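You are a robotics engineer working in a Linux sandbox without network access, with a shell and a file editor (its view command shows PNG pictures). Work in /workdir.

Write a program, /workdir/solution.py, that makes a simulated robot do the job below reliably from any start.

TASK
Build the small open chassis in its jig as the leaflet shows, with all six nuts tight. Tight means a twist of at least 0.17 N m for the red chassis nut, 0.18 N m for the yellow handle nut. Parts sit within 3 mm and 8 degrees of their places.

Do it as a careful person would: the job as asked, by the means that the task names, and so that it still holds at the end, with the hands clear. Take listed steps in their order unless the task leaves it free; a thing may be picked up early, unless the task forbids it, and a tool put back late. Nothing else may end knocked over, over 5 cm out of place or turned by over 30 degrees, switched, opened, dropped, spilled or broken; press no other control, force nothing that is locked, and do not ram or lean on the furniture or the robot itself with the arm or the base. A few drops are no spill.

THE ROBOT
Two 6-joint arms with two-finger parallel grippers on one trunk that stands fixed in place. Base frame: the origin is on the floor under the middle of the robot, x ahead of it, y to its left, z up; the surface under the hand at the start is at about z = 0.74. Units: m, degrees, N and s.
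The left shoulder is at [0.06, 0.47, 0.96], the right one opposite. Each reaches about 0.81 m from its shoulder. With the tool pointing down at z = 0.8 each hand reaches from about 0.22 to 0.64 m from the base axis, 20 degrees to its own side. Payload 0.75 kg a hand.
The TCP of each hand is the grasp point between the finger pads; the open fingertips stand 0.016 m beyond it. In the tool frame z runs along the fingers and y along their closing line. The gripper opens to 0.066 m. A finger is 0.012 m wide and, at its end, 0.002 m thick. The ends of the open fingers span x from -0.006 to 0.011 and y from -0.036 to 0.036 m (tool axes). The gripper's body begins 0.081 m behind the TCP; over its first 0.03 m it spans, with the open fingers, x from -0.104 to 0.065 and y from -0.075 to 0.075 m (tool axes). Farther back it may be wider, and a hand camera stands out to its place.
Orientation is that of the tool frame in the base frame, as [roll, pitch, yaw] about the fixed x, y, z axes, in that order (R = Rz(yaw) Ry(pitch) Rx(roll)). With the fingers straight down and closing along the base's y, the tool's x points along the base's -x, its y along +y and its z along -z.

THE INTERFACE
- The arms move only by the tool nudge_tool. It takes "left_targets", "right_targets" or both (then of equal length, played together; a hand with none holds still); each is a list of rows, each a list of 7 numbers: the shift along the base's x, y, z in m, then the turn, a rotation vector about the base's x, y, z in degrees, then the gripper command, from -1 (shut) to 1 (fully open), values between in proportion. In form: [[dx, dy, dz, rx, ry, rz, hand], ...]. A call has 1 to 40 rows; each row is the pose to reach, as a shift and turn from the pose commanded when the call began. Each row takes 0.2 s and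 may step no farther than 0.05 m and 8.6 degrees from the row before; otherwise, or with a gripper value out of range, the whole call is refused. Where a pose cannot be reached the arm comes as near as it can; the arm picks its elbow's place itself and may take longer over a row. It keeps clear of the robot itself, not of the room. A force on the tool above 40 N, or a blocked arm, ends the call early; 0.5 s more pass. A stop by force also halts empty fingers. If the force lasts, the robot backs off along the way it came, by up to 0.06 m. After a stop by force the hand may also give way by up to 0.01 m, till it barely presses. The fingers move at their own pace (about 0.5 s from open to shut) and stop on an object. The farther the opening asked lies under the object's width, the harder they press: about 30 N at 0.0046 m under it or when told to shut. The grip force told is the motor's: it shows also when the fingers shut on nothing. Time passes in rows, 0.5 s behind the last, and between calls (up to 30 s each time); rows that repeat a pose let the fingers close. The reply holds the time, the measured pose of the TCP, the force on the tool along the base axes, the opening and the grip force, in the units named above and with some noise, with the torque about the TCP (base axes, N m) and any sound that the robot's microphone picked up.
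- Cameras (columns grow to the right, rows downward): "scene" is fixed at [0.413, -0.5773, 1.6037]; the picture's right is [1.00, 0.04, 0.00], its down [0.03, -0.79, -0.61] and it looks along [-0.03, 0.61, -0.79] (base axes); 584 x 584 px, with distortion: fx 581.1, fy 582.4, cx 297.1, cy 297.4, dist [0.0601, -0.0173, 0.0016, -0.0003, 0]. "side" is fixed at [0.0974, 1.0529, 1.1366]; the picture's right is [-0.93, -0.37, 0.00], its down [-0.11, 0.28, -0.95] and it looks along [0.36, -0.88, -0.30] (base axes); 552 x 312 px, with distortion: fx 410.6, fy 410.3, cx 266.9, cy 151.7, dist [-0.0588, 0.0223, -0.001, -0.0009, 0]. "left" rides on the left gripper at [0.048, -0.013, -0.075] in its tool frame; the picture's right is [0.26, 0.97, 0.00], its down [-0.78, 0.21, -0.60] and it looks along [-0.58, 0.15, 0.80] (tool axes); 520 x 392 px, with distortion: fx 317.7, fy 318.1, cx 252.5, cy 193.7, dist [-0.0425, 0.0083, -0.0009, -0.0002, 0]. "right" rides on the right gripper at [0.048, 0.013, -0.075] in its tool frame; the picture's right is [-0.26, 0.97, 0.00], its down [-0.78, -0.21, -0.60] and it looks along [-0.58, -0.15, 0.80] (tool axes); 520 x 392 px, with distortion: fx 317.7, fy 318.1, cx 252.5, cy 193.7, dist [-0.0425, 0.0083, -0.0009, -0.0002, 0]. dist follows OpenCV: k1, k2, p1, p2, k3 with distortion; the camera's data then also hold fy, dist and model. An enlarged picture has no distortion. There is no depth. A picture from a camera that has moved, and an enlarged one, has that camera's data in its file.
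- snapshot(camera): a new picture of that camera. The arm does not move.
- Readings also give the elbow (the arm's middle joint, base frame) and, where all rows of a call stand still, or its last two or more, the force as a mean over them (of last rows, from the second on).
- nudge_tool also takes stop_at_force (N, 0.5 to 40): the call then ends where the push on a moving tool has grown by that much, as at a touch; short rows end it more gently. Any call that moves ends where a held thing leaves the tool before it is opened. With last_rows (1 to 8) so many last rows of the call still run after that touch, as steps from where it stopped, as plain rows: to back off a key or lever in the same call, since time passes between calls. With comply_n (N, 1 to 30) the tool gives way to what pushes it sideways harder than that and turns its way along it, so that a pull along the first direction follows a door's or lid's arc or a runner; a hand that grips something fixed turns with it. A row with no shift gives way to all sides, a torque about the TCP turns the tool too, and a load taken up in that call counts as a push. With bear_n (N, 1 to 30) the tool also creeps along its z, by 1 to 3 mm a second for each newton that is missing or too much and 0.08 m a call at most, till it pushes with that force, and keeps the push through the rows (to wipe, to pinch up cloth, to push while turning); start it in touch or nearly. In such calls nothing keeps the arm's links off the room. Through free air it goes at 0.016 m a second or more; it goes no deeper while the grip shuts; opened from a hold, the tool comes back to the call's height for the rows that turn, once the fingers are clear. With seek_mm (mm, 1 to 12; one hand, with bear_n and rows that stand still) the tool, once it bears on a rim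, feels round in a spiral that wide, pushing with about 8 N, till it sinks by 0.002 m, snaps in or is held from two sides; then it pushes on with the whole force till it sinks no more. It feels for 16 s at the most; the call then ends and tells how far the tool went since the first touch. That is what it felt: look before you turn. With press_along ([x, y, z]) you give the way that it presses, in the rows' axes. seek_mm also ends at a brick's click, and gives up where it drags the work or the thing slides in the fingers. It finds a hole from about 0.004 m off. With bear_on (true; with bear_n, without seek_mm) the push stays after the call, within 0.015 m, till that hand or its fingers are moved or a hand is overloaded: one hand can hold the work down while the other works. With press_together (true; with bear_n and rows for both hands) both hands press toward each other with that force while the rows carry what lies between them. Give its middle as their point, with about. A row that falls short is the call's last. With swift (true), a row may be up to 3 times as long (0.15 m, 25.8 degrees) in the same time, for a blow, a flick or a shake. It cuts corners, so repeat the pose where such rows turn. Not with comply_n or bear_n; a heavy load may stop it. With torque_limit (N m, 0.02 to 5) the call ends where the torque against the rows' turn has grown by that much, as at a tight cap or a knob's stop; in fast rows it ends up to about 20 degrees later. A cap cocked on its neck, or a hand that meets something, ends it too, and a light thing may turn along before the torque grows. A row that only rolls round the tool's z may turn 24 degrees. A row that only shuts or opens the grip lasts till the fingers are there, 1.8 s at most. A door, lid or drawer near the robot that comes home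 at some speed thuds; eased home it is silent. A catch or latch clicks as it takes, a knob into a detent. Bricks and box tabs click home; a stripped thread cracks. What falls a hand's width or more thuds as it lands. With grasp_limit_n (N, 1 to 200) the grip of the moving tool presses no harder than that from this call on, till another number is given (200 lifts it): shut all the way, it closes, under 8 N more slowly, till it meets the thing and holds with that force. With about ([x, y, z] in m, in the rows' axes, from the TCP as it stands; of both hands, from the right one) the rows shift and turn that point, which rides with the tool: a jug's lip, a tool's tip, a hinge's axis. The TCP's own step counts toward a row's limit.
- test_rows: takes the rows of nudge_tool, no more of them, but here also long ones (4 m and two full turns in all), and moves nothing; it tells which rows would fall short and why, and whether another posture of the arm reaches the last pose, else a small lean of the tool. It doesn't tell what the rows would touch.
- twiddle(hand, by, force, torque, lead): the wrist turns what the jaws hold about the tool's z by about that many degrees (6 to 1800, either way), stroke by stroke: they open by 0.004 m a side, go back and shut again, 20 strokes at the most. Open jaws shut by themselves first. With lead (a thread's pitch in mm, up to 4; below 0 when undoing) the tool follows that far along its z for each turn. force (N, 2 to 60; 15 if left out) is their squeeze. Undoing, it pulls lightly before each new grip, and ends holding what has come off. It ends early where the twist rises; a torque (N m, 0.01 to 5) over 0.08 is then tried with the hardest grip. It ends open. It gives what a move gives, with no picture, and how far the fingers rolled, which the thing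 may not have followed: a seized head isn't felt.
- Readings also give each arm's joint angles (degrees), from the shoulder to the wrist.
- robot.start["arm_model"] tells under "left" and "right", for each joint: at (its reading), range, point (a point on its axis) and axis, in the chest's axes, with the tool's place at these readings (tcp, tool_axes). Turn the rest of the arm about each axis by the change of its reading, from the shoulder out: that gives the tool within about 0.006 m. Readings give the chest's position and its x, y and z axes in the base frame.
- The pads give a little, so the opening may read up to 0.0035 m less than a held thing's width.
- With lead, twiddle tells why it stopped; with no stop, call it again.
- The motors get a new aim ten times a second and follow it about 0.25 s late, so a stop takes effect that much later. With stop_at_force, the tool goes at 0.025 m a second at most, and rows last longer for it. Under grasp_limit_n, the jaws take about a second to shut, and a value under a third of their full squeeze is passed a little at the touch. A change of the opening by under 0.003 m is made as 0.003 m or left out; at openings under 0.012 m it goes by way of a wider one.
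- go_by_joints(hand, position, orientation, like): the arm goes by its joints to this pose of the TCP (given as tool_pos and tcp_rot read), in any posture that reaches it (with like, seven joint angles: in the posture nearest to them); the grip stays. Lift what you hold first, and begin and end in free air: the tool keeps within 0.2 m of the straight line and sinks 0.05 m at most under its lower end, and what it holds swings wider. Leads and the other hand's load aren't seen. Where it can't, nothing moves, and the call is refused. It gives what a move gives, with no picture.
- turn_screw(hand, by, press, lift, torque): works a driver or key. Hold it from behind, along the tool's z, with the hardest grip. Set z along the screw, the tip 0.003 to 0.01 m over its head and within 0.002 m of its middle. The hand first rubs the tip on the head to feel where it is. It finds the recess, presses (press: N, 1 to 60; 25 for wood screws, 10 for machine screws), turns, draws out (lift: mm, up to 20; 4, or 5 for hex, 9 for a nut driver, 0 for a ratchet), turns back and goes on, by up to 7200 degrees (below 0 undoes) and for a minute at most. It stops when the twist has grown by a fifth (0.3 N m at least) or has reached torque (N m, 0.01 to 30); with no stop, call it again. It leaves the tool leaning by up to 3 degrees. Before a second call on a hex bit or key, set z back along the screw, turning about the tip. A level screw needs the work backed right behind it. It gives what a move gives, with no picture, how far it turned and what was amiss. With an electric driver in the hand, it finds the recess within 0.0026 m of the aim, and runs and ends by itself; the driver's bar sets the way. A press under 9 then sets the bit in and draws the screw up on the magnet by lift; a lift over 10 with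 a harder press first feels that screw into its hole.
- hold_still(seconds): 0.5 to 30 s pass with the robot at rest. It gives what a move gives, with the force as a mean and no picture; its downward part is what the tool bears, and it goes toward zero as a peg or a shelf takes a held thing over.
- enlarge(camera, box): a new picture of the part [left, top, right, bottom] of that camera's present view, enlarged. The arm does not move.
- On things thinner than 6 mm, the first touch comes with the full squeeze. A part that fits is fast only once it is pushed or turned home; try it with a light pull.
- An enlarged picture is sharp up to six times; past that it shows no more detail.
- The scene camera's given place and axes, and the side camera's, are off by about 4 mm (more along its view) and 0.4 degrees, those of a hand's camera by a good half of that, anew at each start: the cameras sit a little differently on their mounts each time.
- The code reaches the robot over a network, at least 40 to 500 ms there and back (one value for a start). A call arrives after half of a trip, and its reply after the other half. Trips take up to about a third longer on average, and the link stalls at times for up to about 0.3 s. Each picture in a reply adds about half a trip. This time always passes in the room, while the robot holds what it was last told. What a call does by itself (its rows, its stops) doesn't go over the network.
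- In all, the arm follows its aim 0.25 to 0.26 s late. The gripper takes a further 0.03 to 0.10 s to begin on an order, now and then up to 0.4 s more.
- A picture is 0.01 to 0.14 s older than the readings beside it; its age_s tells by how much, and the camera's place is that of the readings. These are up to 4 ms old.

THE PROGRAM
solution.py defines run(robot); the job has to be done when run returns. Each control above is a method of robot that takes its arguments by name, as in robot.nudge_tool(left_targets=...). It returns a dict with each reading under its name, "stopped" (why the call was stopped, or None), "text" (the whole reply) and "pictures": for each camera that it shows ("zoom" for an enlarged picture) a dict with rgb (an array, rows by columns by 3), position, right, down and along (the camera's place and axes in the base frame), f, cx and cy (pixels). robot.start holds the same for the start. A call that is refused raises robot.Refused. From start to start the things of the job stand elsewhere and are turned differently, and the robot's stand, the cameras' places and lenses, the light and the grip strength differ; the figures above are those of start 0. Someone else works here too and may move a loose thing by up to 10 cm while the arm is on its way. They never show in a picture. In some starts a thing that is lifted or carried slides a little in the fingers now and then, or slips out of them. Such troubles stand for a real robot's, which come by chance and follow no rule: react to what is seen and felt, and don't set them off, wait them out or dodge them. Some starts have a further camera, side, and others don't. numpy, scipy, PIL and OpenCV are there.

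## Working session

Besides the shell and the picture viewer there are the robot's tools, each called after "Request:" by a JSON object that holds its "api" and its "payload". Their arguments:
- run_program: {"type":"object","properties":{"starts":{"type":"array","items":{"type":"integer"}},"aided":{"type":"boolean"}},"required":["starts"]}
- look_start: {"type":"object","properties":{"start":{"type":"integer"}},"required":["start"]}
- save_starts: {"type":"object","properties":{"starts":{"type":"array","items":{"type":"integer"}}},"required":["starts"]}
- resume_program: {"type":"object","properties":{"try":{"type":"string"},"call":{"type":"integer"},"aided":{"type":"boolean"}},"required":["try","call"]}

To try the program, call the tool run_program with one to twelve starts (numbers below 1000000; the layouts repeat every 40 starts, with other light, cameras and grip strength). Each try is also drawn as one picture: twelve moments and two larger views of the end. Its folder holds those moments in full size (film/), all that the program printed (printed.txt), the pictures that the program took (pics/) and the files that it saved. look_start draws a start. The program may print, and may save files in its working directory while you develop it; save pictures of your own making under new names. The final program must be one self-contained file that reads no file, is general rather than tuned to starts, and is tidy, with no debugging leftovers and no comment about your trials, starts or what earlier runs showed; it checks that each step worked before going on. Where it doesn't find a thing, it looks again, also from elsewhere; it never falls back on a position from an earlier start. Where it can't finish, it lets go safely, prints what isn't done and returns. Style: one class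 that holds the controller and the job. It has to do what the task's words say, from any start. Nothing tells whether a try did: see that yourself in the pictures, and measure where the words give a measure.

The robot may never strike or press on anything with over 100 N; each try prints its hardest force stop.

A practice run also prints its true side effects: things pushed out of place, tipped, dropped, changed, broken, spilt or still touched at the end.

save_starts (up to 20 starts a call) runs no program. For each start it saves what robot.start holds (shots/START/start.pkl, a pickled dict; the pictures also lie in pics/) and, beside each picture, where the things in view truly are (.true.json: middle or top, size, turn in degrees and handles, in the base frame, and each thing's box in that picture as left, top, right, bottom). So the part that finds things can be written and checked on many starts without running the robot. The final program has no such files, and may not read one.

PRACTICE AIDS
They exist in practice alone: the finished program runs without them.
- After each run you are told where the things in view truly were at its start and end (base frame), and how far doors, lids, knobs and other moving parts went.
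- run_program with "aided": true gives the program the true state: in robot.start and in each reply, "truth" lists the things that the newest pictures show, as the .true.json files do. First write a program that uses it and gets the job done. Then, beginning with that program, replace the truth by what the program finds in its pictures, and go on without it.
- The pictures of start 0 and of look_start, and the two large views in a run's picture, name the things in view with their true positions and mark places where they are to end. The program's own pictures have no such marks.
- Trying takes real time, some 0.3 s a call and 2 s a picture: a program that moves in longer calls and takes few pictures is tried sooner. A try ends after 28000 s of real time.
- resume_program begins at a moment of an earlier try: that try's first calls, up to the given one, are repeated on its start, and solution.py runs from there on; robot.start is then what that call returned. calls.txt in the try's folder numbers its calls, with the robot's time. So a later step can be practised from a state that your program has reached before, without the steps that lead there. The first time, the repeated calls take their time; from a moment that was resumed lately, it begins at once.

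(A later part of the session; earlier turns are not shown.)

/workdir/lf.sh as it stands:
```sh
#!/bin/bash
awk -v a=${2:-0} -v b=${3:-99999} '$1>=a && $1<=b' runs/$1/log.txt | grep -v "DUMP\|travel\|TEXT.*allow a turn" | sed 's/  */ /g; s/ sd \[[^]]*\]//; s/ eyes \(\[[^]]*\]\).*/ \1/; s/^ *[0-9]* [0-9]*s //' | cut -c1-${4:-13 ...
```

Request:
{"api": "run_program", "payload": {"starts": [20,21,22,23,24,25,26,27,28,29,30,31]}}

```text
start 20: the program ran to its end; ended at 2955 s after 1811 calls; force stops 0; side effects: none; picture: runs/038_start20/film.png
truly, at the start (base frame, m): chassis foot middle [0.252, 0.323, 0.773], turned -146.0 degrees; chassis foot middle [0.244, -0.032, 0.773], turned -180.0 degrees; chassis foot middle [0.205, -0.108, 0.773], turned 146.0 degrees; long black rail middle [0.327, 0.228, 0.755], turned 0.0 degrees; black cross rail middle [0.465, 0.347, 0.791], turned -13.0 degrees; silver upright middle [0.22, 0.069, 0.77], turned -168.0 degrees; blue board carrier middle [0.389, -0.184, 0.748], turned -10.0 degrees; long black rail middle [0.404, 0.288, 0.755], turned 1.0 degrees; black cross rail middle [0.373, 0.423, 0.791], turned 1.0 degrees; silver upright middle [0.374, 0.542, 0.77], turned 128.0 degrees; blue board carrier middle [0.388, -0.254, 0.748], turned 16.0 degrees; orange carrying handle middle [0.366, -0.121, 0.758], turned -8.0 degrees; red chassis nut middle [0.618, -0.234, 0.747], turned 115.0 degrees; red chassis nut middle [0.244, -0.206, 0.747], turned -33.0 degrees; red chassis nut middle [0.501, -0.339, 0.747], turned -19.0 degrees; red chassis nut middle [0.306, -0.391, 0.747], turned 37.0 degrees
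truly, at the end (base frame, m): chassis foot middle [0.32, -0.04, 0.781], turned -1.0 degrees; chassis foot middle [0.44, 0.14, 0.781], turned 178.0 degrees; chassis foot middle [0.44, -0.04, 0.781], turned -92.0 degrees; chassis foot middle [0.32, 0.14, 0.781], turned -92.0 degrees; long black rail middle [0.32, 0.05, 0.778], turned -90.0 degrees; black cross rail middle [0.38, -0.04, 0.834], turned 0.0 degrees; silver upright middle [0.381, -0.04, 0.833], turned 180.0 degrees; blue board carrier middle [0.38, 0.085, 0.791], turned 180.0 degrees; long black rail middle [0.441, 0.049, 0.778], turned -90.0 degrees; black cross rail middle [0.38, 0.139, 0.834], turned 0.0 degrees; silver upright middle [0.381, 0.139, 0.833], turned 90.0 degrees; blue board carrier middle [0.381, 0.015, 0.791], turned 0.0 degrees; orange carrying handle middle [0.381, 0.05, 0.881], turned 90.0 degrees; red chassis nut middle [0.44, 0.14, 0.81], turned 109.0 degrees; red chassis nut middle [0.32, 0.14, 0.81], turned -100.0 degrees; red chassis nut middle [0.44, -0.04, 0.81], turned -41.0 degrees
87 217s the foot has left the left hand
242 554s the right hand is held up on its way
492 892s the hand's camera does not see the red nut
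626 1097s the red nut has not come tight
729 1275s the fingers have slipped off the red nut
1331 2200s stopped in row 9 (right hand): the held thing left the tool; the commanded pose is now the measured one
The chassis is built and its six nuts are tight.
end 1811 2955.3 19 6

start 21: the program ran to its end; ended at 3159 s after 648 calls; force stops 0; side effects: none; picture: runs/038_start21/film.png
truly, at the start (base frame, m): chassis foot middle [0.241, 0.022, 0.773], turned 117.0 degrees; chassis foot middle [0.203, 0.26, 0.773], turned 78.0 degrees; chassis foot middle [0.21, -0.229, 0.773], turned -46.0 degrees; chassis foot middle [0.281, -0.31, 0.773], turned 120.0 degrees; long black rail middle [0.298, 0.17, 0.755], turned -3.0 degrees; black cross rail middle [0.339, 0.307, 0.791], turned 6.0 degrees; silver upright middle [0.431, 0.178, 0.77], turned -148.0 degrees; blue board carrier middle [0.34, -0.244, 0.748], turned 22.0 degrees; long black rail middle [0.337, 0.234, 0.755], turned -7.0 degrees; black cross rail middle [0.517, 0.338, 0.791], turned 6.0 degrees; silver upright middle [0.215, 0.335, 0.77], turned 165.0 degrees; blue board carrier middle [0.545, -0.343, 0.748], turned 17.0 degrees; orange carrying handle middle [0.286, -0.157, 0.758], turned -3.0 degrees; red chassis nut middle [0.413, -0.378, 0.747], turned -33.0 degrees; red chassis nut middle [0.367, -0.389, 0.747], turned 93.0 degrees; red chassis nut middle [0.264, -0.388, 0.747], turned -158.0 degrees
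truly, at the end (base frame, m): chassis foot middle [0.44, 0.09, 0.781], turned -180.0 degrees; chassis foot middle [0.203, 0.26, 0.773], turned 78.0 degrees; chassis foot middle [0.21, -0.229, 0.773], turned -46.0 degrees; chassis foot middle [0.44, -0.09, 0.781], turned 90.0 degrees; long black rail middle [0.298, 0.17, 0.755], turned -3.0 degrees; black cross rail middle [0.339, 0.307, 0.791], turned 6.0 degrees; silver upright middle [0.431, 0.178, 0.77], turned -148.0 degrees; blue board carrier middle [0.34, -0.244, 0.748], turned 22.0 degrees; long black rail middle [0.337, 0.234, 0.755], turned -7.0 degrees; black cross rail middle [0.517, 0.338, 0.791], turned 6.0 degrees; silver upright middle [0.215, 0.335, 0.77], turned 165.0 degrees; blue board carrier middle [0.545, -0.343, 0.748], turned 17.0 degrees; orange carrying handle middle [0.286, -0.157, 0.758], turned -3.0 degrees; red chassis nut middle [0.413, -0.378, 0.747], turned -33.0 degrees; red chassis nut middle [0.367, -0.389, 0.747], turned 93.0 degrees; red chassis nut middle [0.264, -0.388, 0.747], turned -158.0 degrees
69 274s the left hand is held up on its way
119 443s the left hand is held up on its way
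198 795s the foot is not where it was
251 1287s the left hand is held up on its way
291 1522s the left hand is held up on its way
332 1755s the left hand is held up on its way
373 1989s the left hand is held up on its way
411 2205s the left hand is held up on its way
449 2423s the left hand is held up on its way
490 2662s the left hand is held up on its way
648 3158s the foot is not where it was
stopped early
end 648 3157.9 2 0

start 22: the program ran to its end; ended at 3742 s after 2008 calls; force stops 0; side effects: none; picture: runs/038_start22/film.png
truly, at the start (base frame, m): chassis foot middle [0.248, 0.008, 0.773], turned -19.0 degrees; chassis foot middle [0.211, 0.133, 0.773], turned -56.0 degrees; chassis foot middle [0.241, 0.062, 0.773], turned -62.0 degrees; chassis foot middle [0.286, -0.191, 0.773], turned -166.0 degrees; long black rail middle [0.218, 0.366, 0.755], turned 85.0 degrees; black cross rail middle [0.403, 0.4, 0.791], turned 12.0 degrees; silver upright middle [0.277, 0.371, 0.77], turned -38.0 degrees; blue board carrier middle [0.311, -0.13, 0.748], turned 9.0 degrees; long black rail middle [0.361, 0.313, 0.755], turned 6.0 degrees; black cross rail middle [0.385, 0.491, 0.791], turned -32.0 degrees; silver upright middle [0.229, 0.211, 0.77], turned 50.0 degrees; blue board carrier middle [0.487, -0.18, 0.748], turned 162.0 degrees; orange carrying handle middle [0.317, -0.052, 0.758], turned -9.0 degrees; red chassis nut middle [0.34, -0.329, 0.747], turned 7.0 degrees; red chassis nut middle [0.294, -0.269, 0.747], turned 26.0 degrees; red chassis nut middle [0.541, -0.254, 0.747], turned -23.0 degrees
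truly, at the end (base frame, m): chassis foot middle [0.32, 0.01, 0.781], turned -90.0 degrees; chassis foot middle [0.32, 0.19, 0.781], turned -92.0 degrees; chassis foot middle [0.44, 0.19, 0.781], turned -91.0 degrees; chassis foot middle [0.44, 0.01, 0.781], turned -92.0 degrees; long black rail middle [0.32, 0.099, 0.778], turned 90.0 degrees; black cross rail middle [0.379, 0.009, 0.834], turned 0.0 degrees; silver upright middle [0.38, 0.009, 0.833], turned -90.0 degrees; blue board carrier middle [0.38, 0.134, 0.791], turned 180.0 degrees; long black rail middle [0.44, 0.099, 0.778], turned -90.0 degrees; black cross rail middle [0.38, 0.189, 0.834], turned 0.0 degrees; silver upright middle [0.381, 0.189, 0.833], turned 90.0 degrees; blue board carrier middle [0.38, 0.065, 0.791], turned -180.0 degrees; orange carrying handle middle [0.381, 0.099, 0.881], turned -90.0 degrees; red chassis nut middle [0.32, 0.19, 0.81], turned -74.0 degrees; red chassis nut middle [0.44, 0.19, 0.81], turned 125.0 degrees; red chassis nut middle [0.44, 0.01, 0.81], turned -10.0 degrees
350 646s the left hand is held up on its way
971 1839s the hand's camera does not see the red nut
The chassis is built and its six nuts are tight.
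end 2008 3742.0 19 6

start 23: the program ran to its end; ended at 3762 s after 2398 calls; force stops 0; side effects: none; picture: runs/038_start23/film.png
truly, at the start (base frame, m): chassis foot middle [0.376, 0.109, 0.773], turned -13.0 degrees; chassis foot middle [0.351, 0.206, 0.773], turned -66.0 degrees; chassis foot middle [0.375, -0.022, 0.773], turned -74.0 degrees; chassis foot middle [0.439, -0.387, 0.773], turned -67.0 degrees; long black rail middle [0.487, 0.152, 0.755], turned -1.0 degrees; black cross rail middle [0.507, 0.308, 0.791], turned -2.0 degrees; silver upright middle [0.67, 0.25, 0.77], turned 101.0 degrees; blue board carrier middle [0.525, -0.273, 0.748], turned 7.0 degrees; long black rail middle [0.506, 0.223, 0.755], turned 17.0 degrees; black cross rail middle [0.598, 0.369, 0.791], turned -9.0 degrees; silver upright middle [0.372, 0.419, 0.77], turned -92.0 degrees; blue board carrier middle [0.578, -0.389, 0.748], turned -92.0 degrees; orange carrying handle middle [0.501, -0.178, 0.758], turned 5.0 degrees; red chassis nut middle [0.344, -0.306, 0.747], turned 62.0 degrees; red chassis nut middle [0.693, -0.318, 0.747], turned -74.0 degrees; red chassis nut middle [0.415, -0.248, 0.747], turned -132.0 degrees
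truly, at the end (base frame, m): chassis foot middle [0.59, 0.09, 0.781], turned 0.0 degrees; chassis foot middle [0.47, 0.09, 0.781], turned -2.0 degrees; chassis foot middle [0.59, -0.09, 0.781], turned -91.0 degrees; chassis foot middle [0.47, -0.09, 0.781], turned -2.0 degrees; long black rail middle [0.59, -0.001, 0.778], turned -90.0 degrees; black cross rail middle [0.53, 0.089, 0.834], turned 0.0 degrees; silver upright middle [0.53, 0.089, 0.833], turned 90.0 degrees; blue board carrier middle [0.53, -0.035, 0.791], turned 0.0 degrees; long black rail middle [0.47, 0.0, 0.778], turned -90.0 degrees; black cross rail middle [0.53, -0.091, 0.834], turned -180.0 degrees; silver upright middle [0.531, -0.09, 0.833], turned 180.0 degrees; blue board carrier middle [0.53, 0.035, 0.791], turned 180.0 degrees; orange carrying handle middle [0.53, -0.001, 0.881], turned 90.0 degrees; red chassis nut middle [0.47, 0.09, 0.81], turned -7.0 degrees; red chassis nut middle [0.59, -0.09, 0.81], turned -78.0 degrees; red chassis nut middle [0.47, -0.09, 0.81], turned -146.0 degrees
536 772s the hand's camera does not see the red nut
The chassis is built and its six nuts are tight.
end 2398 3762.4 19 6

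start 24: the program ran to its end; ended at 3044 s after 1982 calls; force stops 0; side effects: none; picture: runs/038_start24/film.png
truly, at the start (base frame, m): chassis foot middle [0.26, -0.11, 0.773], turned 119.0 degrees; chassis foot middle [0.275, 0.073, 0.773], turned -48.0 degrees; chassis foot middle [0.279, -0.055, 0.773], turned 80.0 degrees; chassis foot middle [0.371, -0.359, 0.773], turned -158.0 degrees; long black rail middle [0.422, 0.252, 0.755], turned -174.0 degrees; black cross rail middle [0.413, 0.333, 0.791], turned 1.0 degrees; silver upright middle [0.229, 0.229, 0.77], turned -121.0 degrees; blue board carrier middle [0.396, -0.169, 0.748], turned -172.0 degrees; long black rail middle [0.386, 0.495, 0.755], turned 18.0 degrees; black cross rail middle [0.533, 0.419, 0.791], turned 1.0 degrees; silver upright middle [0.249, 0.167, 0.77], turned 61.0 degrees; blue board carrier middle [0.363, -0.458, 0.748], turned 0.0 degrees; orange carrying handle middle [0.425, -0.108, 0.758], turned 7.0 degrees; red chassis nut middle [0.511, -0.215, 0.747], turned 151.0 degrees; red chassis nut middle [0.309, -0.227, 0.747], turned -90.0 degrees; red chassis nut middle [0.263, -0.22, 0.747], turned 116.0 degrees
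truly, at the end (base frame, m): chassis foot middle [0.37, 0.14, 0.781], turned 178.0 degrees; chassis foot middle [0.49, 0.14, 0.781], turned -1.0 degrees; chassis foot middle [0.49, -0.04, 0.781], turned 88.0 degrees; chassis foot middle [0.37, -0.04, 0.781], turned -91.0 degrees; long black rail middle [0.37, 0.049, 0.778], turned 90.0 degrees; black cross rail middle [0.431, 0.139, 0.834], turned 0.0 degrees; silver upright middle [0.431, 0.139, 0.833], turned -90.0 degrees; blue board carrier middle [0.431, 0.015, 0.791], turned -180.0 degrees; long black rail middle [0.49, 0.049, 0.778], turned -90.0 degrees; black cross rail middle [0.431, -0.041, 0.834], turned 0.0 degrees; silver upright middle [0.431, -0.04, 0.833], turned 90.0 degrees; blue board carrier middle [0.43, 0.084, 0.791], turned 180.0 degrees; orange carrying handle middle [0.431, 0.05, 0.881], turned 90.0 degrees; red chassis nut middle [0.49, -0.04, 0.81], turned 159.0 degrees; red chassis nut middle [0.49, 0.14, 0.81], turned -65.0 degrees; red chassis nut middle [0.37, 0.14, 0.81], turned 37.0 degrees
The chassis is built and its six nuts are tight.
end 1982 3044.3 19 6

start 25: the program ran to its end; ended at 3363 s after 2209 calls; force stops 0; side effects: none; picture: runs/038_start25/film.png
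truly, at the start (base frame, m): chassis foot middle [0.334, 0.34, 0.773], turned -66.0 degrees; chassis foot middle [0.291, -0.075, 0.773], turned -28.0 degrees; chassis foot middle [0.362, 0.085, 0.773], turned 153.0 degrees; chassis foot middle [0.35, 0.156, 0.773], turned 45.0 degrees; long black rail middle [0.408, 0.247, 0.755], turned 3.0 degrees; black cross rail middle [0.505, 0.346, 0.791], turned 13.0 degrees; silver upright middle [0.565, 0.435, 0.77], turned -48.0 degrees; blue board carrier middle [0.379, -0.187, 0.748], turned 0.0 degrees; long black rail middle [0.582, 0.294, 0.755], turned -179.0 degrees; black cross rail middle [0.453, 0.43, 0.791], turned 15.0 degrees; silver upright middle [0.311, 0.099, 0.77], turned 61.0 degrees; blue board carrier middle [0.648, -0.237, 0.748], turned -165.0 degrees; orange carrying handle middle [0.48, -0.126, 0.758], turned -8.0 degrees; red chassis nut middle [0.742, -0.32, 0.747], turned -104.0 degrees; red chassis nut middle [0.515, -0.185, 0.747], turned 28.0 degrees; red chassis nut middle [0.429, -0.289, 0.747], turned 75.0 degrees
truly, at the end (base frame, m): chassis foot middle [0.42, 0.14, 0.781], turned -92.0 degrees; chassis foot middle [0.54, -0.04, 0.781], turned -1.0 degrees; chassis foot middle [0.42, -0.04, 0.781], turned 178.0 degrees; chassis foot middle [0.54, 0.14, 0.781], turned 89.0 degrees; long black rail middle [0.541, 0.051, 0.778], turned -90.0 degrees; black cross rail middle [0.48, -0.04, 0.834], turned 0.0 degrees; silver upright middle [0.481, 0.14, 0.833], turned 0.0 degrees; blue board carrier middle [0.481, 0.085, 0.791], turned -180.0 degrees; long black rail middle [0.421, 0.05, 0.778], turned 90.0 degrees; black cross rail middle [0.481, 0.14, 0.834], turned 0.0 degrees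; silver upright middle [0.48, -0.039, 0.833], turned 90.0 degrees; blue board carrier middle [0.48, 0.015, 0.791], turned -180.0 degrees; orange carrying handle middle [0.481, 0.051, 0.881], turned 89.0 degrees; red chassis nut middle [0.42, 0.14, 0.81], turned -72.0 degrees; red chassis nut middle [0.54, -0.04, 0.81], turned 36.0 degrees; red chassis nut middle [0.54, 0.14, 0.81], turned 84.0 degrees
1669 2514s stopped in row 5 (right hand): the held thing left the tool; the commanded pose is now the measured one
The chassis is built and its six nuts are tight.
end 2209 3363.3 19 6

start 26: the program ran to its end; ended at 3105 s after 2017 calls; force stops 0; side effects: none; picture: runs/038_start26/film.png
truly, at the start (base frame, m): chassis foot middle [0.295, 0.344, 0.773], turned 139.0 degrees; chassis foot middle [0.24, -0.355, 0.773], turned 33.0 degrees; chassis foot middle [0.287, -0.171, 0.773], turned 169.0 degrees; chassis foot middle [0.396, -0.323, 0.773], turned -134.0 degrees; long black rail middle [0.405, 0.058, 0.755], turned 4.0 degrees; black cross rail middle [0.442, 0.193, 0.791], turned 9.0 degrees; silver upright middle [0.276, 0.007, 0.77], turned 29.0 degrees; blue board carrier middle [0.579, -0.529, 0.748], turned 77.0 degrees; long black rail middle [0.322, 0.117, 0.755], turned 1.0 degrees; black cross rail middle [0.485, 0.267, 0.791], turned -17.0 degrees; silver upright middle [0.308, 0.297, 0.77], turned 164.0 degrees; blue board carrier middle [0.415, -0.546, 0.748], turned -3.0 degrees; orange carrying handle middle [0.327, -0.265, 0.758], turned -5.0 degrees; red chassis nut middle [0.429, -0.431, 0.747], turned -97.0 degrees; red chassis nut middle [0.601, -0.375, 0.747], turned -114.0 degrees; red chassis nut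 middle [0.309, -0.354, 0.747], turned 22.0 degrees
truly, at the end (base frame, m): chassis foot middle [0.37, -0.19, 0.781], turned -2.0 degrees; chassis foot middle [0.49, -0.19, 0.781], turned -2.0 degrees; chassis foot middle [0.49, -0.01, 0.781], turned 178.0 degrees; chassis foot middle [0.37, -0.01, 0.781], turned -92.0 degrees; long black rail middle [0.49, -0.101, 0.778], turned 90.0 degrees; black cross rail middle [0.43, -0.011, 0.834], turned 0.0 degrees; silver upright middle [0.429, -0.01, 0.833], turned 0.0 degrees; blue board carrier middle [0.43, -0.135, 0.791], turned 0.0 degrees; long black rail middle [0.37, -0.1, 0.778], turned -90.0 degrees; black cross rail middle [0.43, -0.191, 0.834], turned -180.0 degrees; silver upright middle [0.43, -0.19, 0.833], turned 0.0 degrees; blue board carrier middle [0.43, -0.065, 0.791], turned 0.0 degrees; orange carrying handle middle [0.43, -0.1, 0.881], turned 90.0 degrees; red chassis nut middle [0.37, -0.01, 0.81], turned -54.0 degrees; red chassis nut middle [0.37, -0.19, 0.81], turned 15.0 degrees; red chassis nut middle [0.49, -0.19, 0.81], turned 10.0 degrees
The chassis is built and its six nuts are tight.
end 2017 3104.9 19 6

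start 27: the program ran to its end; ended at 3033 s after 2034 calls; force stops 0; side effects: none; picture: runs/038_start27/film.png
truly, at the start (base frame, m): chassis foot middle [0.321, 0.53, 0.773], turned -149.0 degrees; chassis foot middle [0.296, 0.219, 0.773], turned 25.0 degrees; chassis foot middle [0.322, -0.101, 0.773], turned 117.0 degrees; chassis foot middle [0.326, 0.114, 0.773], turned -159.0 degrees; long black rail middle [0.387, 0.319, 0.755], turned 11.0 degrees; black cross rail middle [0.462, 0.457, 0.791], turned 2.0 degrees; silver upright middle [0.561, 0.318, 0.77], turned 66.0 degrees; blue board carrier middle [0.47, -0.059, 0.748], turned -3.0 degrees; long black rail middle [0.472, 0.384, 0.755], turned 1.0 degrees; black cross rail middle [0.629, 0.473, 0.791], turned 1.0 degrees; silver upright middle [0.554, 0.564, 0.77], turned -138.0 degrees; blue board carrier middle [0.512, -0.113, 0.748], turned 13.0 degrees; orange carrying handle middle [0.445, -0.018, 0.758], turned -179.0 degrees; red chassis nut middle [0.63, -0.153, 0.747], turned 12.0 degrees; red chassis nut middle [0.293, -0.235, 0.747], turned 170.0 degrees; red chassis nut middle [0.671, -0.199, 0.747], turned 1.0 degrees
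truly, at the end (base frame, m): chassis foot middle [0.42, 0.24, 0.781], turned 178.0 degrees; chassis foot middle [0.54, 0.24, 0.781], turned 88.0 degrees; chassis foot middle [0.54, 0.06, 0.781], turned 178.0 degrees; chassis foot middle [0.42, 0.06, 0.781], turned 178.0 degrees; long black rail middle [0.54, 0.149, 0.778], turned -90.0 degrees; black cross rail middle [0.48, 0.24, 0.834], turned 0.0 degrees; silver upright middle [0.48, 0.059, 0.833], turned 90.0 degrees; blue board carrier middle [0.48, 0.184, 0.791], turned -180.0 degrees; long black rail middle [0.419, 0.15, 0.778], turned -90.0 degrees; black cross rail middle [0.479, 0.06, 0.834], turned -1.0 degrees; silver upright middle [0.48, 0.239, 0.833], turned 180.0 degrees; blue board carrier middle [0.48, 0.114, 0.791], turned -180.0 degrees; orange carrying handle middle [0.48, 0.15, 0.881], turned 90.0 degrees; red chassis nut middle [0.42, 0.24, 0.81], turned 56.0 degrees; red chassis nut middle [0.54, 0.24, 0.81], turned -162.0 degrees; red chassis nut middle [0.54, 0.06, 0.81], turned 29.0 degrees
The chassis is built and its six nuts are tight.
end 2034 3032.9 19 6

start 28: the program ran to its end; ended at 3410 s after 2008 calls; force stops 0; side effects: none; picture: runs/038_start28/film.png
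truly, at the start (base frame, m): chassis foot middle [0.409, 0.565, 0.773], turned -48.0 degrees; chassis foot middle [0.293, 0.166, 0.773], turned 98.0 degrees; chassis foot middle [0.274, 0.047, 0.773], turned 123.0 degrees; chassis foot middle [0.318, -0.209, 0.773], turned 51.0 degrees; long black rail middle [0.401, 0.25, 0.755], turned 178.0 degrees; black cross rail middle [0.453, 0.4, 0.791], turned -3.0 degrees; silver upright middle [0.262, 0.428, 0.77], turned -163.0 degrees; blue board carrier middle [0.455, -0.088, 0.748], turned 12.0 degrees; long black rail middle [0.343, 0.342, 0.755], turned -173.0 degrees; black cross rail middle [0.478, 0.464, 0.791], turned -4.0 degrees; silver upright middle [0.332, 0.523, 0.77], turned 107.0 degrees; blue board carrier middle [0.497, -0.167, 0.748], turned 6.0 degrees; orange carrying handle middle [0.295, -0.363, 0.758], turned 60.0 degrees; red chassis nut middle [0.267, -0.025, 0.747], turned 66.0 degrees; red chassis nut middle [0.496, -0.252, 0.747], turned 110.0 degrees; red chassis nut middle [0.381, -0.149, 0.747], turned 91.0 degrees
truly, at the end (base frame, m): chassis foot middle [0.49, 0.19, 0.781], turned -92.0 degrees; chassis foot middle [0.37, 0.01, 0.781], turned 90.0 degrees; chassis foot middle [0.49, 0.01, 0.781], turned 179.0 degrees; chassis foot middle [0.37, 0.19, 0.781], turned -2.0 degrees; long black rail middle [0.37, 0.099, 0.778], turned 90.0 degrees; black cross rail middle [0.429, 0.01, 0.834], turned 0.0 degrees; silver upright middle [0.43, 0.01, 0.833], turned 180.0 degrees; blue board carrier middle [0.43, 0.065, 0.791], turned 0.0 degrees; long black rail middle [0.489, 0.099, 0.778], turned 90.0 degrees; black cross rail middle [0.43, 0.189, 0.834], turned 0.0 degrees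; silver upright middle [0.43, 0.19, 0.833], turned 90.0 degrees; blue board carrier middle [0.43, 0.135, 0.791], turned -180.0 degrees; orange carrying handle middle [0.43, 0.1, 0.881], turned 90.0 degrees; red chassis nut middle [0.49, 0.01, 0.81], turned 75.0 degrees; red chassis nut middle [0.49, 0.19, 0.81], turned 150.0 degrees; red chassis nut middle [0.37, 0.01, 0.81], turned 90.0 degrees
The chassis is built and its six nuts are tight.
end 2008 3410.2 19 6

start 29: the program ran to its end; ended at 4173 s after 2347 calls; force stops 0; side effects: none; picture: runs/038_start29/film.png
truly, at the start (base frame, m): chassis foot middle [0.343, 0.382, 0.773], turned 47.0 degrees; chassis foot middle [0.296, 0.039, 0.773], turned 173.0 degrees; chassis foot middle [0.386, -0.296, 0.773], turned -19.0 degrees; chassis foot middle [0.294, -0.149, 0.773], turned -160.0 degrees; long black rail middle [0.468, 0.217, 0.755], turned -4.0 degrees; black cross rail middle [0.595, 0.337, 0.791], turned 23.0 degrees; silver upright middle [0.402, 0.419, 0.77], turned -162.0 degrees; blue board carrier middle [0.497, -0.179, 0.748], turned -6.0 degrees; long black rail middle [0.373, 0.288, 0.755], turned -9.0 degrees; black cross rail middle [0.553, 0.434, 0.791], turned -12.0 degrees; silver upright middle [0.466, 0.537, 0.77], turned -135.0 degrees; blue board carrier middle [0.584, -0.286, 0.748], turned -177.0 degrees; orange carrying handle middle [0.409, -0.106, 0.758], turned 0.0 degrees; red chassis nut middle [0.315, -0.239, 0.747], turned 102.0 degrees; red chassis nut middle [0.311, -0.041, 0.747], turned -44.0 degrees; red chassis nut middle [0.313, -0.332, 0.747], turned 130.0 degrees
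truly, at the end (base frame, m): chassis foot middle [0.54, 0.14, 0.781], turned 88.0 degrees; chassis foot middle [0.54, -0.04, 0.781], turned 180.0 degrees; chassis foot middle [0.42, 0.14, 0.781], turned -2.0 degrees; chassis foot middle [0.42, -0.04, 0.781], turned -91.0 degrees; long black rail middle [0.54, 0.05, 0.778], turned -90.0 degrees; black cross rail middle [0.48, -0.04, 0.834], turned 0.0 degrees; silver upright middle [0.48, 0.139, 0.833], turned 180.0 degrees; blue board carrier middle [0.48, 0.085, 0.791], turned -180.0 degrees; long black rail middle [0.42, 0.049, 0.778], turned -90.0 degrees; black cross rail middle [0.48, 0.14, 0.834], turned 0.0 degrees; silver upright middle [0.48, -0.041, 0.833], turned 180.0 degrees; blue board carrier middle [0.48, 0.015, 0.791], turned -180.0 degrees; orange carrying handle middle [0.481, 0.051, 0.881], turned 90.0 degrees; red chassis nut middle [0.42, -0.04, 0.81], turned 87.0 degrees; red chassis nut middle [0.54, -0.04, 0.81], turned -67.0 degrees; red chassis nut middle [0.54, 0.14, 0.81], turned 131.0 degrees
The chassis is built and its six nuts are tight.
end 2347 4173.0 19 6

start 30: the program ran to its end; ended at 3467 s after 2232 calls; force stops 0; side effects: none; picture: runs/038_start30/film.png
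truly, at the start (base frame, m): chassis foot middle [0.312, 0.35, 0.773], turned 143.0 degrees; chassis foot middle [0.332, -0.09, 0.773], turned 133.0 degrees; chassis foot middle [0.303, 0.068, 0.773], turned -134.0 degrees; chassis foot middle [0.494, -0.278, 0.773], turned -84.0 degrees; long black rail middle [0.397, 0.151, 0.755], turned 0.0 degrees; black cross rail middle [0.502, 0.295, 0.791], turned -2.0 degrees; silver upright middle [0.366, 0.329, 0.77], turned -21.0 degrees; blue board carrier middle [0.601, -0.268, 0.748], turned 173.0 degrees; long black rail middle [0.372, 0.237, 0.755], turned 4.0 degrees; black cross rail middle [0.604, 0.368, 0.791], turned 19.0 degrees; silver upright middle [0.344, 0.396, 0.77], turned 71.0 degrees; blue board carrier middle [0.341, -0.437, 0.748], turned -178.0 degrees; orange carrying handle middle [0.458, -0.189, 0.758], turned -174.0 degrees; red chassis nut middle [0.418, -0.268, 0.747], turned -108.0 degrees; red chassis nut middle [0.633, -0.377, 0.747], turned 4.0 degrees; red chassis nut middle [0.379, -0.325, 0.747], turned -136.0 degrees
truly, at the end (base frame, m): chassis foot middle [0.42, 0.09, 0.781], turned 88.0 degrees; chassis foot middle [0.54, -0.09, 0.781], turned 88.0 degrees; chassis foot middle [0.54, 0.09, 0.781], turned -92.0 degrees; chassis foot middle [0.42, -0.09, 0.781], turned -2.0 degrees; long black rail middle [0.541, 0.0, 0.778], turned -90.0 degrees; black cross rail middle [0.481, -0.09, 0.834], turned -180.0 degrees; silver upright middle [0.481, -0.09, 0.833], turned -90.0 degrees; blue board carrier middle [0.481, -0.035, 0.791], turned -180.0 degrees; long black rail middle [0.421, -0.001, 0.778], turned -90.0 degrees; black cross rail middle [0.48, 0.089, 0.834],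 turned 0.0 degrees; silver upright middle [0.481, 0.09, 0.833], turned 90.0 degrees; blue board carrier middle [0.48, 0.034, 0.791], turned 0.0 degrees; orange carrying handle middle [0.481, 0.0, 0.881], turned -90.0 degrees; red chassis nut middle [0.54, -0.09, 0.81], turned -99.0 degrees; red chassis nut middle [0.42, 0.09, 0.81], turned 42.0 degrees; red chassis nut middle [0.54, 0.09, 0.81], turned -132.0 degrees
The chassis is built and its six nuts are tight.
end 2232 3467.3 19 6

start 31: the program ran to its end; ended at 3633 s after 2078 calls; force stops 0; side effects: none; picture: runs/038_start31/film.png
truly, at the start (base frame, m): chassis foot middle [0.292, 0.084, 0.773], turned -63.0 degrees; chassis foot middle [0.275, 0.293, 0.773], turned -37.0 degrees; chassis foot middle [0.246, 0.163, 0.773], turned 153.0 degrees; chassis foot middle [0.336, -0.257, 0.773], turned 43.0 degrees; long black rail middle [0.39, 0.184, 0.755], turned -2.0 degrees; black cross rail middle [0.548, 0.3, 0.791], turned 8.0 degrees; silver upright middle [0.401, 0.416, 0.77], turned -126.0 degrees; blue board carrier middle [0.289, -0.283, 0.748], turned -91.0 degrees; long black rail middle [0.421, 0.239, 0.755], turned -1.0 degrees; black cross rail middle [0.336, 0.355, 0.791], turned -17.0 degrees; silver upright middle [0.452, 0.14, 0.77], turned -164.0 degrees; blue board carrier middle [0.46, -0.221, 0.748], turned -116.0 degrees; orange carrying handle middle [0.602, -0.418, 0.758], turned -61.0 degrees; red chassis nut middle [0.383, -0.343, 0.747], turned 160.0 degrees; red chassis nut middle [0.289, -0.392, 0.747], turned -53.0 degrees; red chassis nut middle [0.383, -0.167, 0.747], turned 168.0 degrees
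truly, at the end (base frame, m): chassis foot middle [0.49, 0.09, 0.781], turned -2.0 degrees; chassis foot middle [0.37, 0.09, 0.781], turned -91.0 degrees; chassis foot middle [0.37, -0.09, 0.781], turned 178.0 degrees; chassis foot middle [0.49, -0.09, 0.781], turned -2.0 degrees; long black rail middle [0.37, -0.001, 0.778], turned -90.0 degrees; black cross rail middle [0.43, 0.089, 0.834], turned 0.0 degrees; silver upright middle [0.43, 0.089, 0.833], turned -90.0 degrees; blue board carrier middle [0.431, -0.035, 0.791], turned 180.0 degrees; long black rail middle [0.49, -0.001, 0.778], turned -90.0 degrees; black cross rail middle [0.431, -0.09, 0.834], turned 180.0 degrees; silver upright middle [0.43, -0.09, 0.833], turned -90.0 degrees; blue board carrier middle [0.431, 0.035, 0.791], turned -180.0 degrees; orange carrying handle middle [0.43, 0.0, 0.881], turned 90.0 degrees; red chassis nut middle [0.49, -0.09, 0.81], turned 128.0 degrees; red chassis nut middle [0.37, -0.09, 0.81], turned -30.0 degrees; red chassis nut middle [0.37, 0.09, 0.81], turned 147.0 degrees
784 1381s the red nut has not come tight
The chassis is built and its six nuts are tight.
end 2078 3633.2 19 6
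```

```bash
cd /workdir; ./lf.sh 038_start21 0 340 190 | grep -v "^upright\|^foot\|^carrier\|^measured\|^red\|^long\|^cross\|^yellow\|^handle" | head -42; echo; ./lf.sh 038_start20 200 243 190 | tail -5;  ./lf.sh 038_start22 320 351 190 | tail -5
```

```text
TEXT ["left hand out of reach, approached as far as the arm can: row 34 (row 34: the arm would meet the robot's body; short by 0.003 m and 1.0 degrees)"]
SURVEY None missing {'long': 1} 137s
PLAN foot left cost 0.7 w 24.0 tip [0.0 0.0 7.5] lean 0 from [-114.7 243.3 23.4 -10.1 -4.2 -7.0] to [59.7 90.2 8.2 0.0 0.0 0.0] 0.1s
SETBACK RuntimeError('the foot is not where it was') < next_step:2382 next_step:2229 pick:2343 pick:1883 confirm:1789

DELIVERED foot [-59.7 -90.0 8.3 0.0 -0.0 0.1] True
PLAN foot right cost 2.3 w 24.0 tip [0.0 0.0 10.0] lean 30 from [-175.5 -158.8 -0.0 0.0 0.0 55.4] to [-60.3 89.8 8.2 0.0 0.0 0.0] 0.1s
fit20 foot m=0.66 n=170 d [0.1 0.9 -0.0 -0.0 0.0 1.5] [0.66]
TEXT ["right hand out of reach, approached as far as the arm can: row 3 (row 3: the arm would meet the robot's body; short by 0.003 m and 0.0 degrees)"]
SETBACK RuntimeError('the right hand is held up on its way') < next_step:2382 next_step:2229 pick:2343 pick:1892 expect:1213
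measured long [0.1 -0.6 0.0 -0.0 -0.4 -0.2] F [2.6 -2.5 -6.4] gap 26.3
DELIVERED long [60.2 -0.4 22.5 -0.0 -0.0 -90.3] True
PLAN long left cost 12.7 w 5.0 tip [-35.0 0.0 21.0] lean 0 from [-162.7 257.5 0.0 0.0 -0.0 85.0] to [-60.0 -0.3 22.6 0.0 0.0 90.0] 10.5s
fit40 long m=0.68 n=62 d [-1.4 -1.2 -0.0 -0.0 -0.0 -0.1] [0.68]
SETBACK RuntimeError('the left hand is held up on its way') < next_step:2382 next_step:2229 pick:2343 pick:1892 expect:1213
```

```bash
cd /workdir && grep -v "DUMP\|fit[0-9]\|measured\|settle" runs/038_start21/log.txt | sed 's/  */ /g' | cut -c1-250 | grep -v "s foot\[\|s red\[\|s cross\[\|s long\[\|s upright\[\|s carrier\[" | head -60
```

```text
 5 10s TEXT ["left joints allow a turn about the tool's z of: [170.0, -170.0]"]
 6 19s TEXT ["right joints allow a turn about the tool's z of: [160.0, -180.0]"]
 14 31s travel left [-58.5 29.3 71.4 0.0 79.3 -2.5] [0.2 0.2 -0.3 -0.1 -0.1 0.0] 0.1s
 16 37s travel left [-30.2 24.6 80.8 -20.8 74.1 91.4] [-0.2 0.0 0.0 0.0 0.1 -0.5] 0.1s
 18 46s travel left [-82.2 36.7 60.2 20.2 82.2 -88.9] [-0.0 -0.1 0.1 0.2 0.3 0.3] 0.1s
 20 54s travel left [-45.7 0.4 115.6 -13.6 47.4 38.1] [-0.1 -0.1 0.0 -0.1 0.0 0.1] 0.1s
 22 60s travel left [-55.3 40.5 39.3 9.0 104.9 62.7] [-0.0 0.0 0.0 -0.0 0.0 -0.2] 0.1s
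 24 67s travel left [-74.1 5.9 108.6 15.8 50.7 -46.6] [0.1 -0.0 -0.0 0.1 -0.0 0.1] 0.1s
 26 74s travel left [0.0 -35.0 125.0 0.0 80.0 0.0] [0.2 -0.1 -0.0 -0.2 -0.0 0.5] 0.1s
 28 86s travel right [57.6 28.3 73.3 0.0 78.4 2.1] [-0.0 -0.1 0.3 0.0 -0.6 0.1] 0.2s
 30 92s travel right [29.6 24.1 81.7 20.8 73.8 -91.7] [-0.0 0.1 -0.1 -0.1 0.2 0.4] 0.1s
 32 101s travel right [81.7 34.4 64.5 -20.3 80.4 89.5] [0.0 0.0 0.0 -0.2 -0.1 0.1] 0.2s
 34 108s travel right [44.6 -0.1 116.3 13.8 47.3 -38.8] [-0.1 0.1 -0.1 0.2 0.1 -0.3] 0.1s
 36 116s travel right [57.3 53.2 27.0 7.0 107.1 43.4] [-0.0 0.4 -1.1 0.0 0.5 -0.0] 0.1s
 39 130s travel right [-90.0 -35.0 125.0 0.0 80.0 0.0] [0.1 -0.3 0.2 -0.0 0.1 0.1] 0.2s
 46 166s travel left [-22.1 24.1 66.2 3.8 88.1 -69.8] [-0.0 0.1 -0.1 0.2 0.0 -0.2] 0.1s
 49 177s travel left [-5.0 -15.8 114.7 -8.5 95.3 -33.5] [-0.2 0.2 -0.1 0.2 -0.2 -0.5] 0.1s
 52 183s travel left [0.0 -35.0 125.0 0.0 80.0 0.0] [-0.0 -0.3 0.1 -0.2 0.2 0.1] 0.1s
 53 191s travel right [10.0 11.4 90.4 9.8 67.9 -29.6] [0.0 0.1 -0.3 0.0 0.2 0.2] 0.1s
 56 202s travel right [-90.0 -35.0 125.0 0.0 80.0 0.0] [0.3 -0.1 0.1 -0.1 -0.2 0.2] 0.1s
 57 207s travel left [-9.7 12.3 88.9 -0.8 68.0 30.1] [-0.2 -0.3 0.5 -0.0 -0.1 -0.4] 0.1s
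 60 214s travel left [0.0 -35.0 125.0 0.0 80.0 0.0] [-0.1 0.1 -0.1 0.1 -0.1 0.1] 0.1s
 61 222s travel right [3.9 -28.0 125.2 7.6 101.4 4.3] [-0.3 0.0 0.6 0.0 -0.1 0.1] 0.1s
 64 232s travel right [-90.0 -35.0 125.0 0.0 80.0 0.0] [-0.4 -0.1 -0.3 0.1 0.1 -0.5] 0.1s
 65 235s travel left [-7.8 -4.6 103.3 -3.8 98.2 -18.0] [-0.1 0.1 -0.0 -0.0 0.0 -0.2] 0.1s
 68 273s TEXT ["left hand out of reach, approached as far as the arm can: row 34 (row 34: the arm would meet the robot's body; short by 0.003 m and 1.0 degrees)"]
 69 274s SETBACK RuntimeError('the left hand is held up on its way') < prepare:2184 survey:2367 survey:1499 overlook:1472 travel:2338 travel:1740 expect:1213
 82 297s travel left [-60.2 28.7 73.1 4.1 76.8 1.2] [-0.1 -0.4 0.5 0.2 -0.5 0.2] 0.1s
 84 304s travel left [0.0 -35.0 125.0 0.0 80.0 0.0] [0.2 0.1 -0.1 -0.2 0.0 -0.1] 0.1s
 86 316s travel right [56.5 27.6 74.3 4.8 76.6 -0.4] [0.0 -0.2 0.6 0.2 -0.2 -0.2] 0.2s
 89 328s travel right [-90.0 -35.0 125.0 0.0 80.0 0.0] [0.0 -0.4 0.0 0.1 -0.0 -0.0] 0.2s
 96 345s travel left [-22.1 24.1 66.1 3.8 88.1 -69.8] [-0.2 -0.1 0.1 0.2 -0.2 -0.2] 0.1s
 99 353s travel left [-5.0 -15.7 114.7 -8.5 95.3 -33.5] [0.0 -0.2 0.2 0.2 0.0 -0.1] 0.1s
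 102 358s travel left [0.0 -35.0 125.0 0.0 80.0 0.0] [-0.1 -0.1 0.1 0.1 0.2 -0.3] 0.1s
 103 366s travel right [10.0 11.4 90.4 9.8 67.8 -29.6] [-0.1 -0.2 0.3 -0.0 -0.0 0.1] 0.1s
 106 377s travel right [-90.0 -35.0 125.0 0.0 80.0 0.0] [-0.2 -0.2 0.2 0.2 -0.1 -0.3] 0.1s
 107 381s travel left [-9.7 12.3 88.9 -0.8 68.0 30.1] [-0.3 0.1 -0.0 -0.0 -0.3 -0.1] 0.1s
 110 388s travel left [0.0 -35.0 125.0 0.0 80.0 0.0] [-0.0 -0.2 0.2 0.2 -0.1 -0.1] 0.1s
 111 395s travel right [3.9 -28.0 125.3 7.6 101.4 4.3] [-0.2 -0.1 0.7 -0.1 -0.3 -0.2] 0.1s
 114 405s travel right [-90.0 -35.0 125.0 0.0 80.0 0.0] [0.4 0.1 -0.2 -0.1 0.1 -0.1] 0.1s
 115 408s travel left [-7.8 -4.5 103.3 -3.8 98.2 -18.0] [-0.1 0.2 -0.0 0.1 -0.1 -0.0] 0.1s
 119 443s SETBACK RuntimeError('the left hand is held up on its way') < prepare:2184 survey:2367 survey:1499 overlook:1472 travel:2338 travel:1740 expect:1213
 132 465s travel left [-60.2 28.7 73.1 4.1 76.9 1.2] [-0.3 0.1 -0.5 0.4 -0.1 0.2] 0.1s
 134 472s travel left [0.0 -35.0 125.0 0.0 80.0 0.0] [0.1 -0.2 0.1 -0.0 0.3 -0.4] 0.1s
 136 484s travel right [56.5 27.5 74.3 4.8 76.5 -0.4] [-0.1 0.1 0.1 0.1 -0.3 -0.1] 0.2s
 139 496s travel right [-90.0 -35.0 125.0 0.0 80.0 0.0] [-0.5 -0.1 -0.1 0.1 0.1 -0.5] 0.2s
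 146 513s travel left [-22.1 24.1 66.1 3.8 88.1 -69.8] [-0.1 -0.2 0.2 0.3 -0.1 -0.1] 0.1s
 149 521s travel left [-5.0 -15.7 114.7 -8.5 95.3 -33.5] [-0.1 -0.6 0.6 0.2 -0.1 0.1] 0.1s
 152 526s travel left [0.0 -35.0 125.0 0.0 80.0 0.0] [-0.2 -0.2 0.1 0.2 -0.1 -0.4] 0.1s
 153 534s travel right [10.0 11.4 90.4 9.8 67.8 -29.6] [-0.1 -0.0 -0.1 -0.0 0.1 -0.1] 0.1s
 156 545s travel right [-90.0 -35.0 125.0 0.0 80.0 0.0] [-0.0 0.2 -0.4 0.2 0.3 0.0] 0.1s
 157 549s travel left [-9.7 12.4 88.9 -0.8 68.1 30.1] [-0.2 -0.1 0.0 -0.1 0.0 -0.0] 0.1s
 160 557s travel left [0.0 -35.0 125.0 0.0 80.0 0.0] [0.1 -0.2 0.2 0.2 -0.0 -0.0] 0.1s
 161 564s travel right [3.9 -28.1 125.3 7.6 101.4 4.3] [0.1 0.1 0.5 -0.1 -0.2 0.3] 0.1s
 164 573s travel right [-90.0 -35.0 125.0 0.0 80.0 0.0] [0.1 0.1 -0.4 -0.0 -0.1 0.0] 0.1s
 165 577s travel left [-8.3 -8.2 107.3 -3.8 97.9 -18.1] [-0.2 -0.1 0.1 0.1 -0.0 -0.3] 0.1s
 168 606s travel left [0.0 -35.0 125.0 0.0 80.0 0.0] [-0.1 0.0 0.0 0.1 -0.0 0.1] 0.1s
 169 614s travel right [19.3 10.8 91.2 4.5 66.5 1.2] [0.2 0.2 -0.0 -0.2 -0.0 0.4] 0.1s
 172 634s travel right [-90.0 -35.0 125.0 0.0 80.0 0.0] [-0.2 -0.1 -0.2 0.1 -0.1 -0.3] 0.1s
 173 642s travel left [-103.9 -44.5 154.2 12.8 75.0 -119.7] [8.8 0.5 -2.6 -0.7 0.3 10.4] 0.1s
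```

```bash
cd /workdir && ./lf.sh 038_start22 337 351 190 | tail -5; grep -c "robot's body" runs/038*/log.txt | tr '\n' ' '; sed -n 1,158p src/e_arm.py
```

```text
measured long [0.1 -0.6 0.0 -0.0 -0.4 -0.2] F [2.6 -2.5 -6.4] gap 26.3
DELIVERED long [60.2 -0.4 22.5 -0.0 -0.0 -90.3] True
PLAN long left cost 12.7 w 5.0 tip [-35.0 0.0 21.0] lean 0 from [-162.7 257.5 0.0 0.0 -0.0 85.0] to [-60.0 -0.3 22.6 0.0 0.0 90.0] 10.5s
fit40 long m=0.68 n=62 d [-1.4 -1.2 -0.0 -0.0 -0.0 -0.1] [0.68]
SETBACK RuntimeError('the left hand is held up on its way') < next_step:2382 next_step:2229 pick:2343 pick:1892 expect:1213
runs/038_start20/log.txt:1 runs/038_start21/log.txt:1 runs/038_start22/log.txt:1 runs/038_start23/log.txt:0 runs/038_start24/log.txt:0 runs/038_start25/log.txt:0 runs/038_start26/log.txt:0 runs/038_start27/log.txt:0 runs/038_start28/log.txt:0 runs/038_start29/log.txt:0 runs/038_start30/log.txt:0 runs/038_start31/log.txt:0 # ---------------------------------------------------------------- the arms (shoulder at the origin, six joints)

UPPER_ARM, KINK, FOREARM, WRIST = np.hypot(0.3, 0.06), np.arctan2(0.3, 0.06), 0.3, 0.2
TOOL_AXES = rot_y(90 * DEG)
LOWEST = np.array([-170, -95, 16, -150, 12, -168]) * DEG
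HIGHEST = np.array([170, 69, 170, 150, 121, 168]) * DEG
FOLDED = np.array([0, -35, 120, 0, 80, 0]) * DEG
FULL_GAP, FINGERTIP, PAD = 66 * MM, np.array([3, 0, 16]) * MM, np.array([3, 0, 13]) * MM


def links(q):
    """Frames of the upper arm, the forearm and the tool; the first two run along their x."""
    upper = rot_z(q[0]) @ rot_y(q[1] - KINK)
    fore = rot_z(q[0]) @ rot_y(q[1] + q[2] - 90 * DEG)
    hand = fore @ rot_x(q[3]) @ rot_y(q[4]) @ rot_x(q[5])
    elbow = upper[:, 0] * UPPER_ARM
    return pose(rotation=upper), pose(elbow, fore), pose(elbow + fore[:, 0] * FOREARM + hand[:, 0] * WRIST, hand @ TOOL_AXES)


def forward(q):
    return links(q)[2]


def joints_for(tool):
    """Joint angles for one tool pose or a stack of them; too far off, the arm is stretched toward it."""
    wrist = tool[..., :3, 3] - WRIST * tool[..., :3, 2]
    swing, span = np.arctan2(wrist[..., 1], wrist[..., 0]), norm(wrist)
    rise = np.arcsin(wrist[..., 2] / span)
    rise = rise + np.arccos(np.clip((UPPER_ARM ** 2 + span ** 2 - FOREARM ** 2) / (2 * UPPER_ARM * span), -1, 1))
    bend = np.pi - np.arccos(np.clip((UPPER_ARM ** 2 + FOREARM ** 2 - span ** 2) / (2 * UPPER_ARM * FOREARM), -1, 1))
    fore = Rotation.from_euler("ZY", np.stack([swing, bend - rise], -1).reshape(-1, 2)).as_matrix()
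    m = np.swapaxes(fore.reshape(tool[..., :3, :3].shape), -1, -2) @ tool[..., :3, :3] @ TOOL_AXES.T
    return np.stack([swing, KINK - rise, bend + 90 * DEG - KINK, np.arctan2(m[..., 1, 0], -m[..., 2, 0]),
                     np.arccos(np.clip(m[..., 0, 0], -1, 1)), np.arctan2(m[..., 0, 1], m[..., 0, 2])], -1)


def leeway(q):
    """How far the joints stay from their limits."""
    return np.minimum(q - LOWEST, HIGHEST - q).min(-1)


def joint_axes(q):
    """A point on each joint's axis, the axes, and the tool's pose."""
    upper, fore, tool = links(q)
    wrist = tool[:3, 3] - WRIST * tool[:3, 2]
    points = np.array([0 * EZ, 0 * EZ, fore[:3, 3], wrist, wrist, wrist])
    pitch = fore[:3, :3] @ rot_x(q[3])[:, 1]
    return points, np.array([EZ, upper[:3, 1], upper[:3, 1], fore[:3, 0], pitch, tool[:3, 2]]), tool


def jacobian(q):
    points, axes, tool = joint_axes(q)
    return np.hstack([np.cross(axes, tool[:3, 3] - points), axes]).T


def loads(q):
    """The turning load of the arm's weight on each joint, as weight times lever in rough units."""
    points, axes, tool = joint_axes(q)
    masses = ((points[2], 0.45, 2), (points[3], 1.0, 3), (apply(tool, [-0.02, 0, -0.11]), 1.2, 6))
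    return sum(weight * (np.cross(spot - points, -EZ) * axes).sum(1) * (np.arange(6) < count) for spot, weight, count in masses)


SAG = np.array([0, 1.0, 0.6, 5.0, 2.0, 5.0]) * DEG
FRICTION = np.array([0.14, 0.2, 0.19, 0.1, 0.13, 0.15]) * DEG
SLACK = np.array([0.05, 0.03, 0.05, 0.12, 0.08, 0.15]) * DEG
LOAD_FRICTION = np.array([0, 0.5, 0.45, 0.1, 0.5, 0.2])


def trailing(q, way):
    """By how much the soft joints come to rest beside their aim after moving the given way."""
    sag = SAG * loads(q)
    return sag - way * (FRICTION + LOAD_FRICTION * np.abs(sag))


def grip_for(gap):
    return float(np.clip(2 * gap / FULL_GAP - 1, -1, 1))


def tool_turn(yaw, lean=0.0):
    """Fingers down and closing square to the yaw, their tips leant toward it."""
    return rot_z(yaw) @ rot_y(-lean) @ np.diag([-1.0, 1.0, -1.0])


def backed(tool, distance):
    """A tool pose drawn up and back in the fingers' plane, so that its camera still sees where they were."""
    return pose(tool[:3, 3] + distance * (0.45 * (EZ - tool[2, 1] * tool[:3, 1]) - 0.55 * tool[:3, 2]), tool[:3, :3])


@functools.lru_cache(maxsize=None)
def draw_gripper(gap):
    """The gripper in its tool frame, at a gap in mm."""
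    shape = new_shape()
    for k in (-1, 1):
        def section(x0, x1, y0, y1, z):
            return (x0, x1, *sorted((k * (gap / 2 + y0), k * (gap / 2 + y1))), z)
        add_wedge(shape, section(-2, 8, 0.08, 1.7, 16), section(-18.6, 17.1, 4.7, 22.1, -30))
        add_wedge(shape, section(-18.6, 17.1, 4.7, 22.1, -30), section(-30, 26, 6, 26, -52), edges=False)
        add_wedge(shape, section(-30, 26, 6, 26, -52), section(-30, 26, 0, 26, -74), edges=False)
    add_solid(shape, rectangle(-25, 25, -77, 77), -100, -76)
    add_solid(shape, rectangle(-112, -25, -30, 30), -140, -90)
    add_solid(shape, rectangle(-35, 35, -40, 40), -215, -100)
    return finish(shape, 15 * MM)


def draw_camera(side):
    shape = new_shape()
    add_solid(shape, rectangle(25, 65, side * 12 - 15, side * 12 + 15), -100, -69)
    return finish(shape, 15 * MM)


def draw_link(length, radius):
    shape = new_shape()
    add_solid(shape, ring(0, 0, radius, 8), -0.5 * radius, length / MM + 0.5 * radius, pose(rotation=TOOL_AXES))
    return finish(shape, 30 * MM)


CAMERA_SHAPES = dict(left=draw_camera(-1), right=draw_camera(1))
LINK_SHAPES = draw_link(UPPER_ARM, 60), draw_link(FOREARM, 50)


def paced(length, step):
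    """Distances along a way, at most a step apart, that start and end gently."""
    count = max(2, int(np.ceil(1.4 * length / step)))
    speeds = np.minimum(1.0, np.minimum(np.arange(1, count + 1) / 2, (np.arange(count, 0, -1) / 3.5) ** 1.5))
    return np.cumsum(speeds) / speeds.sum() * length


def leg_lengths(postures):
    return np.maximum(norm(np.diff(postures, axis=0) * [0.55, 0.5, 0.4, 0.3, 0.35, 0.33]), 1e-6)


def sweep(postures, step=0.045):
    """Postures along straight legs in joint space."""
    ends = np.r_[0, np.cumsum(leg_lengths(postures))]
    distances = paced(ends[-1], step)
    return list(np.array([np.interp(distances, ends, column) for column in np.array(postures).T]).T)


def hoist(q, height):
    """Postures in which the tool rises; where the arm is too short to go straight up, the shoulder swings it."""
    postures, count = [q], int(height / 0.02) + 1
    for _ in range(count):
        q, tool = postures[-1], forward(postures[-1])
        straight = joints_for(raised(tool, height / count))
        fits = leeway(straight) >= min(leeway(q), 3 * DEG) and np.abs(straight - q).max() < 14 * DEG
        postures.append(straight if fits else q - np.eye(6)[1] * height / count / norm(tool[:2, 3]))
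    return postures


def folded(q, share):
    """A posture with the hand drawn in toward the shoulder."""
    return q + share * (FOLDED - q) * [0, 1, 1, 1, 1, 0]


@functools.lru_cache(maxsize=None)
def grasps_for(name, toppled=False):
    """Tool poses in a part's frame, the width that each spans, and how awkward it is."""
    poses, widths, costs = [], [], []
```

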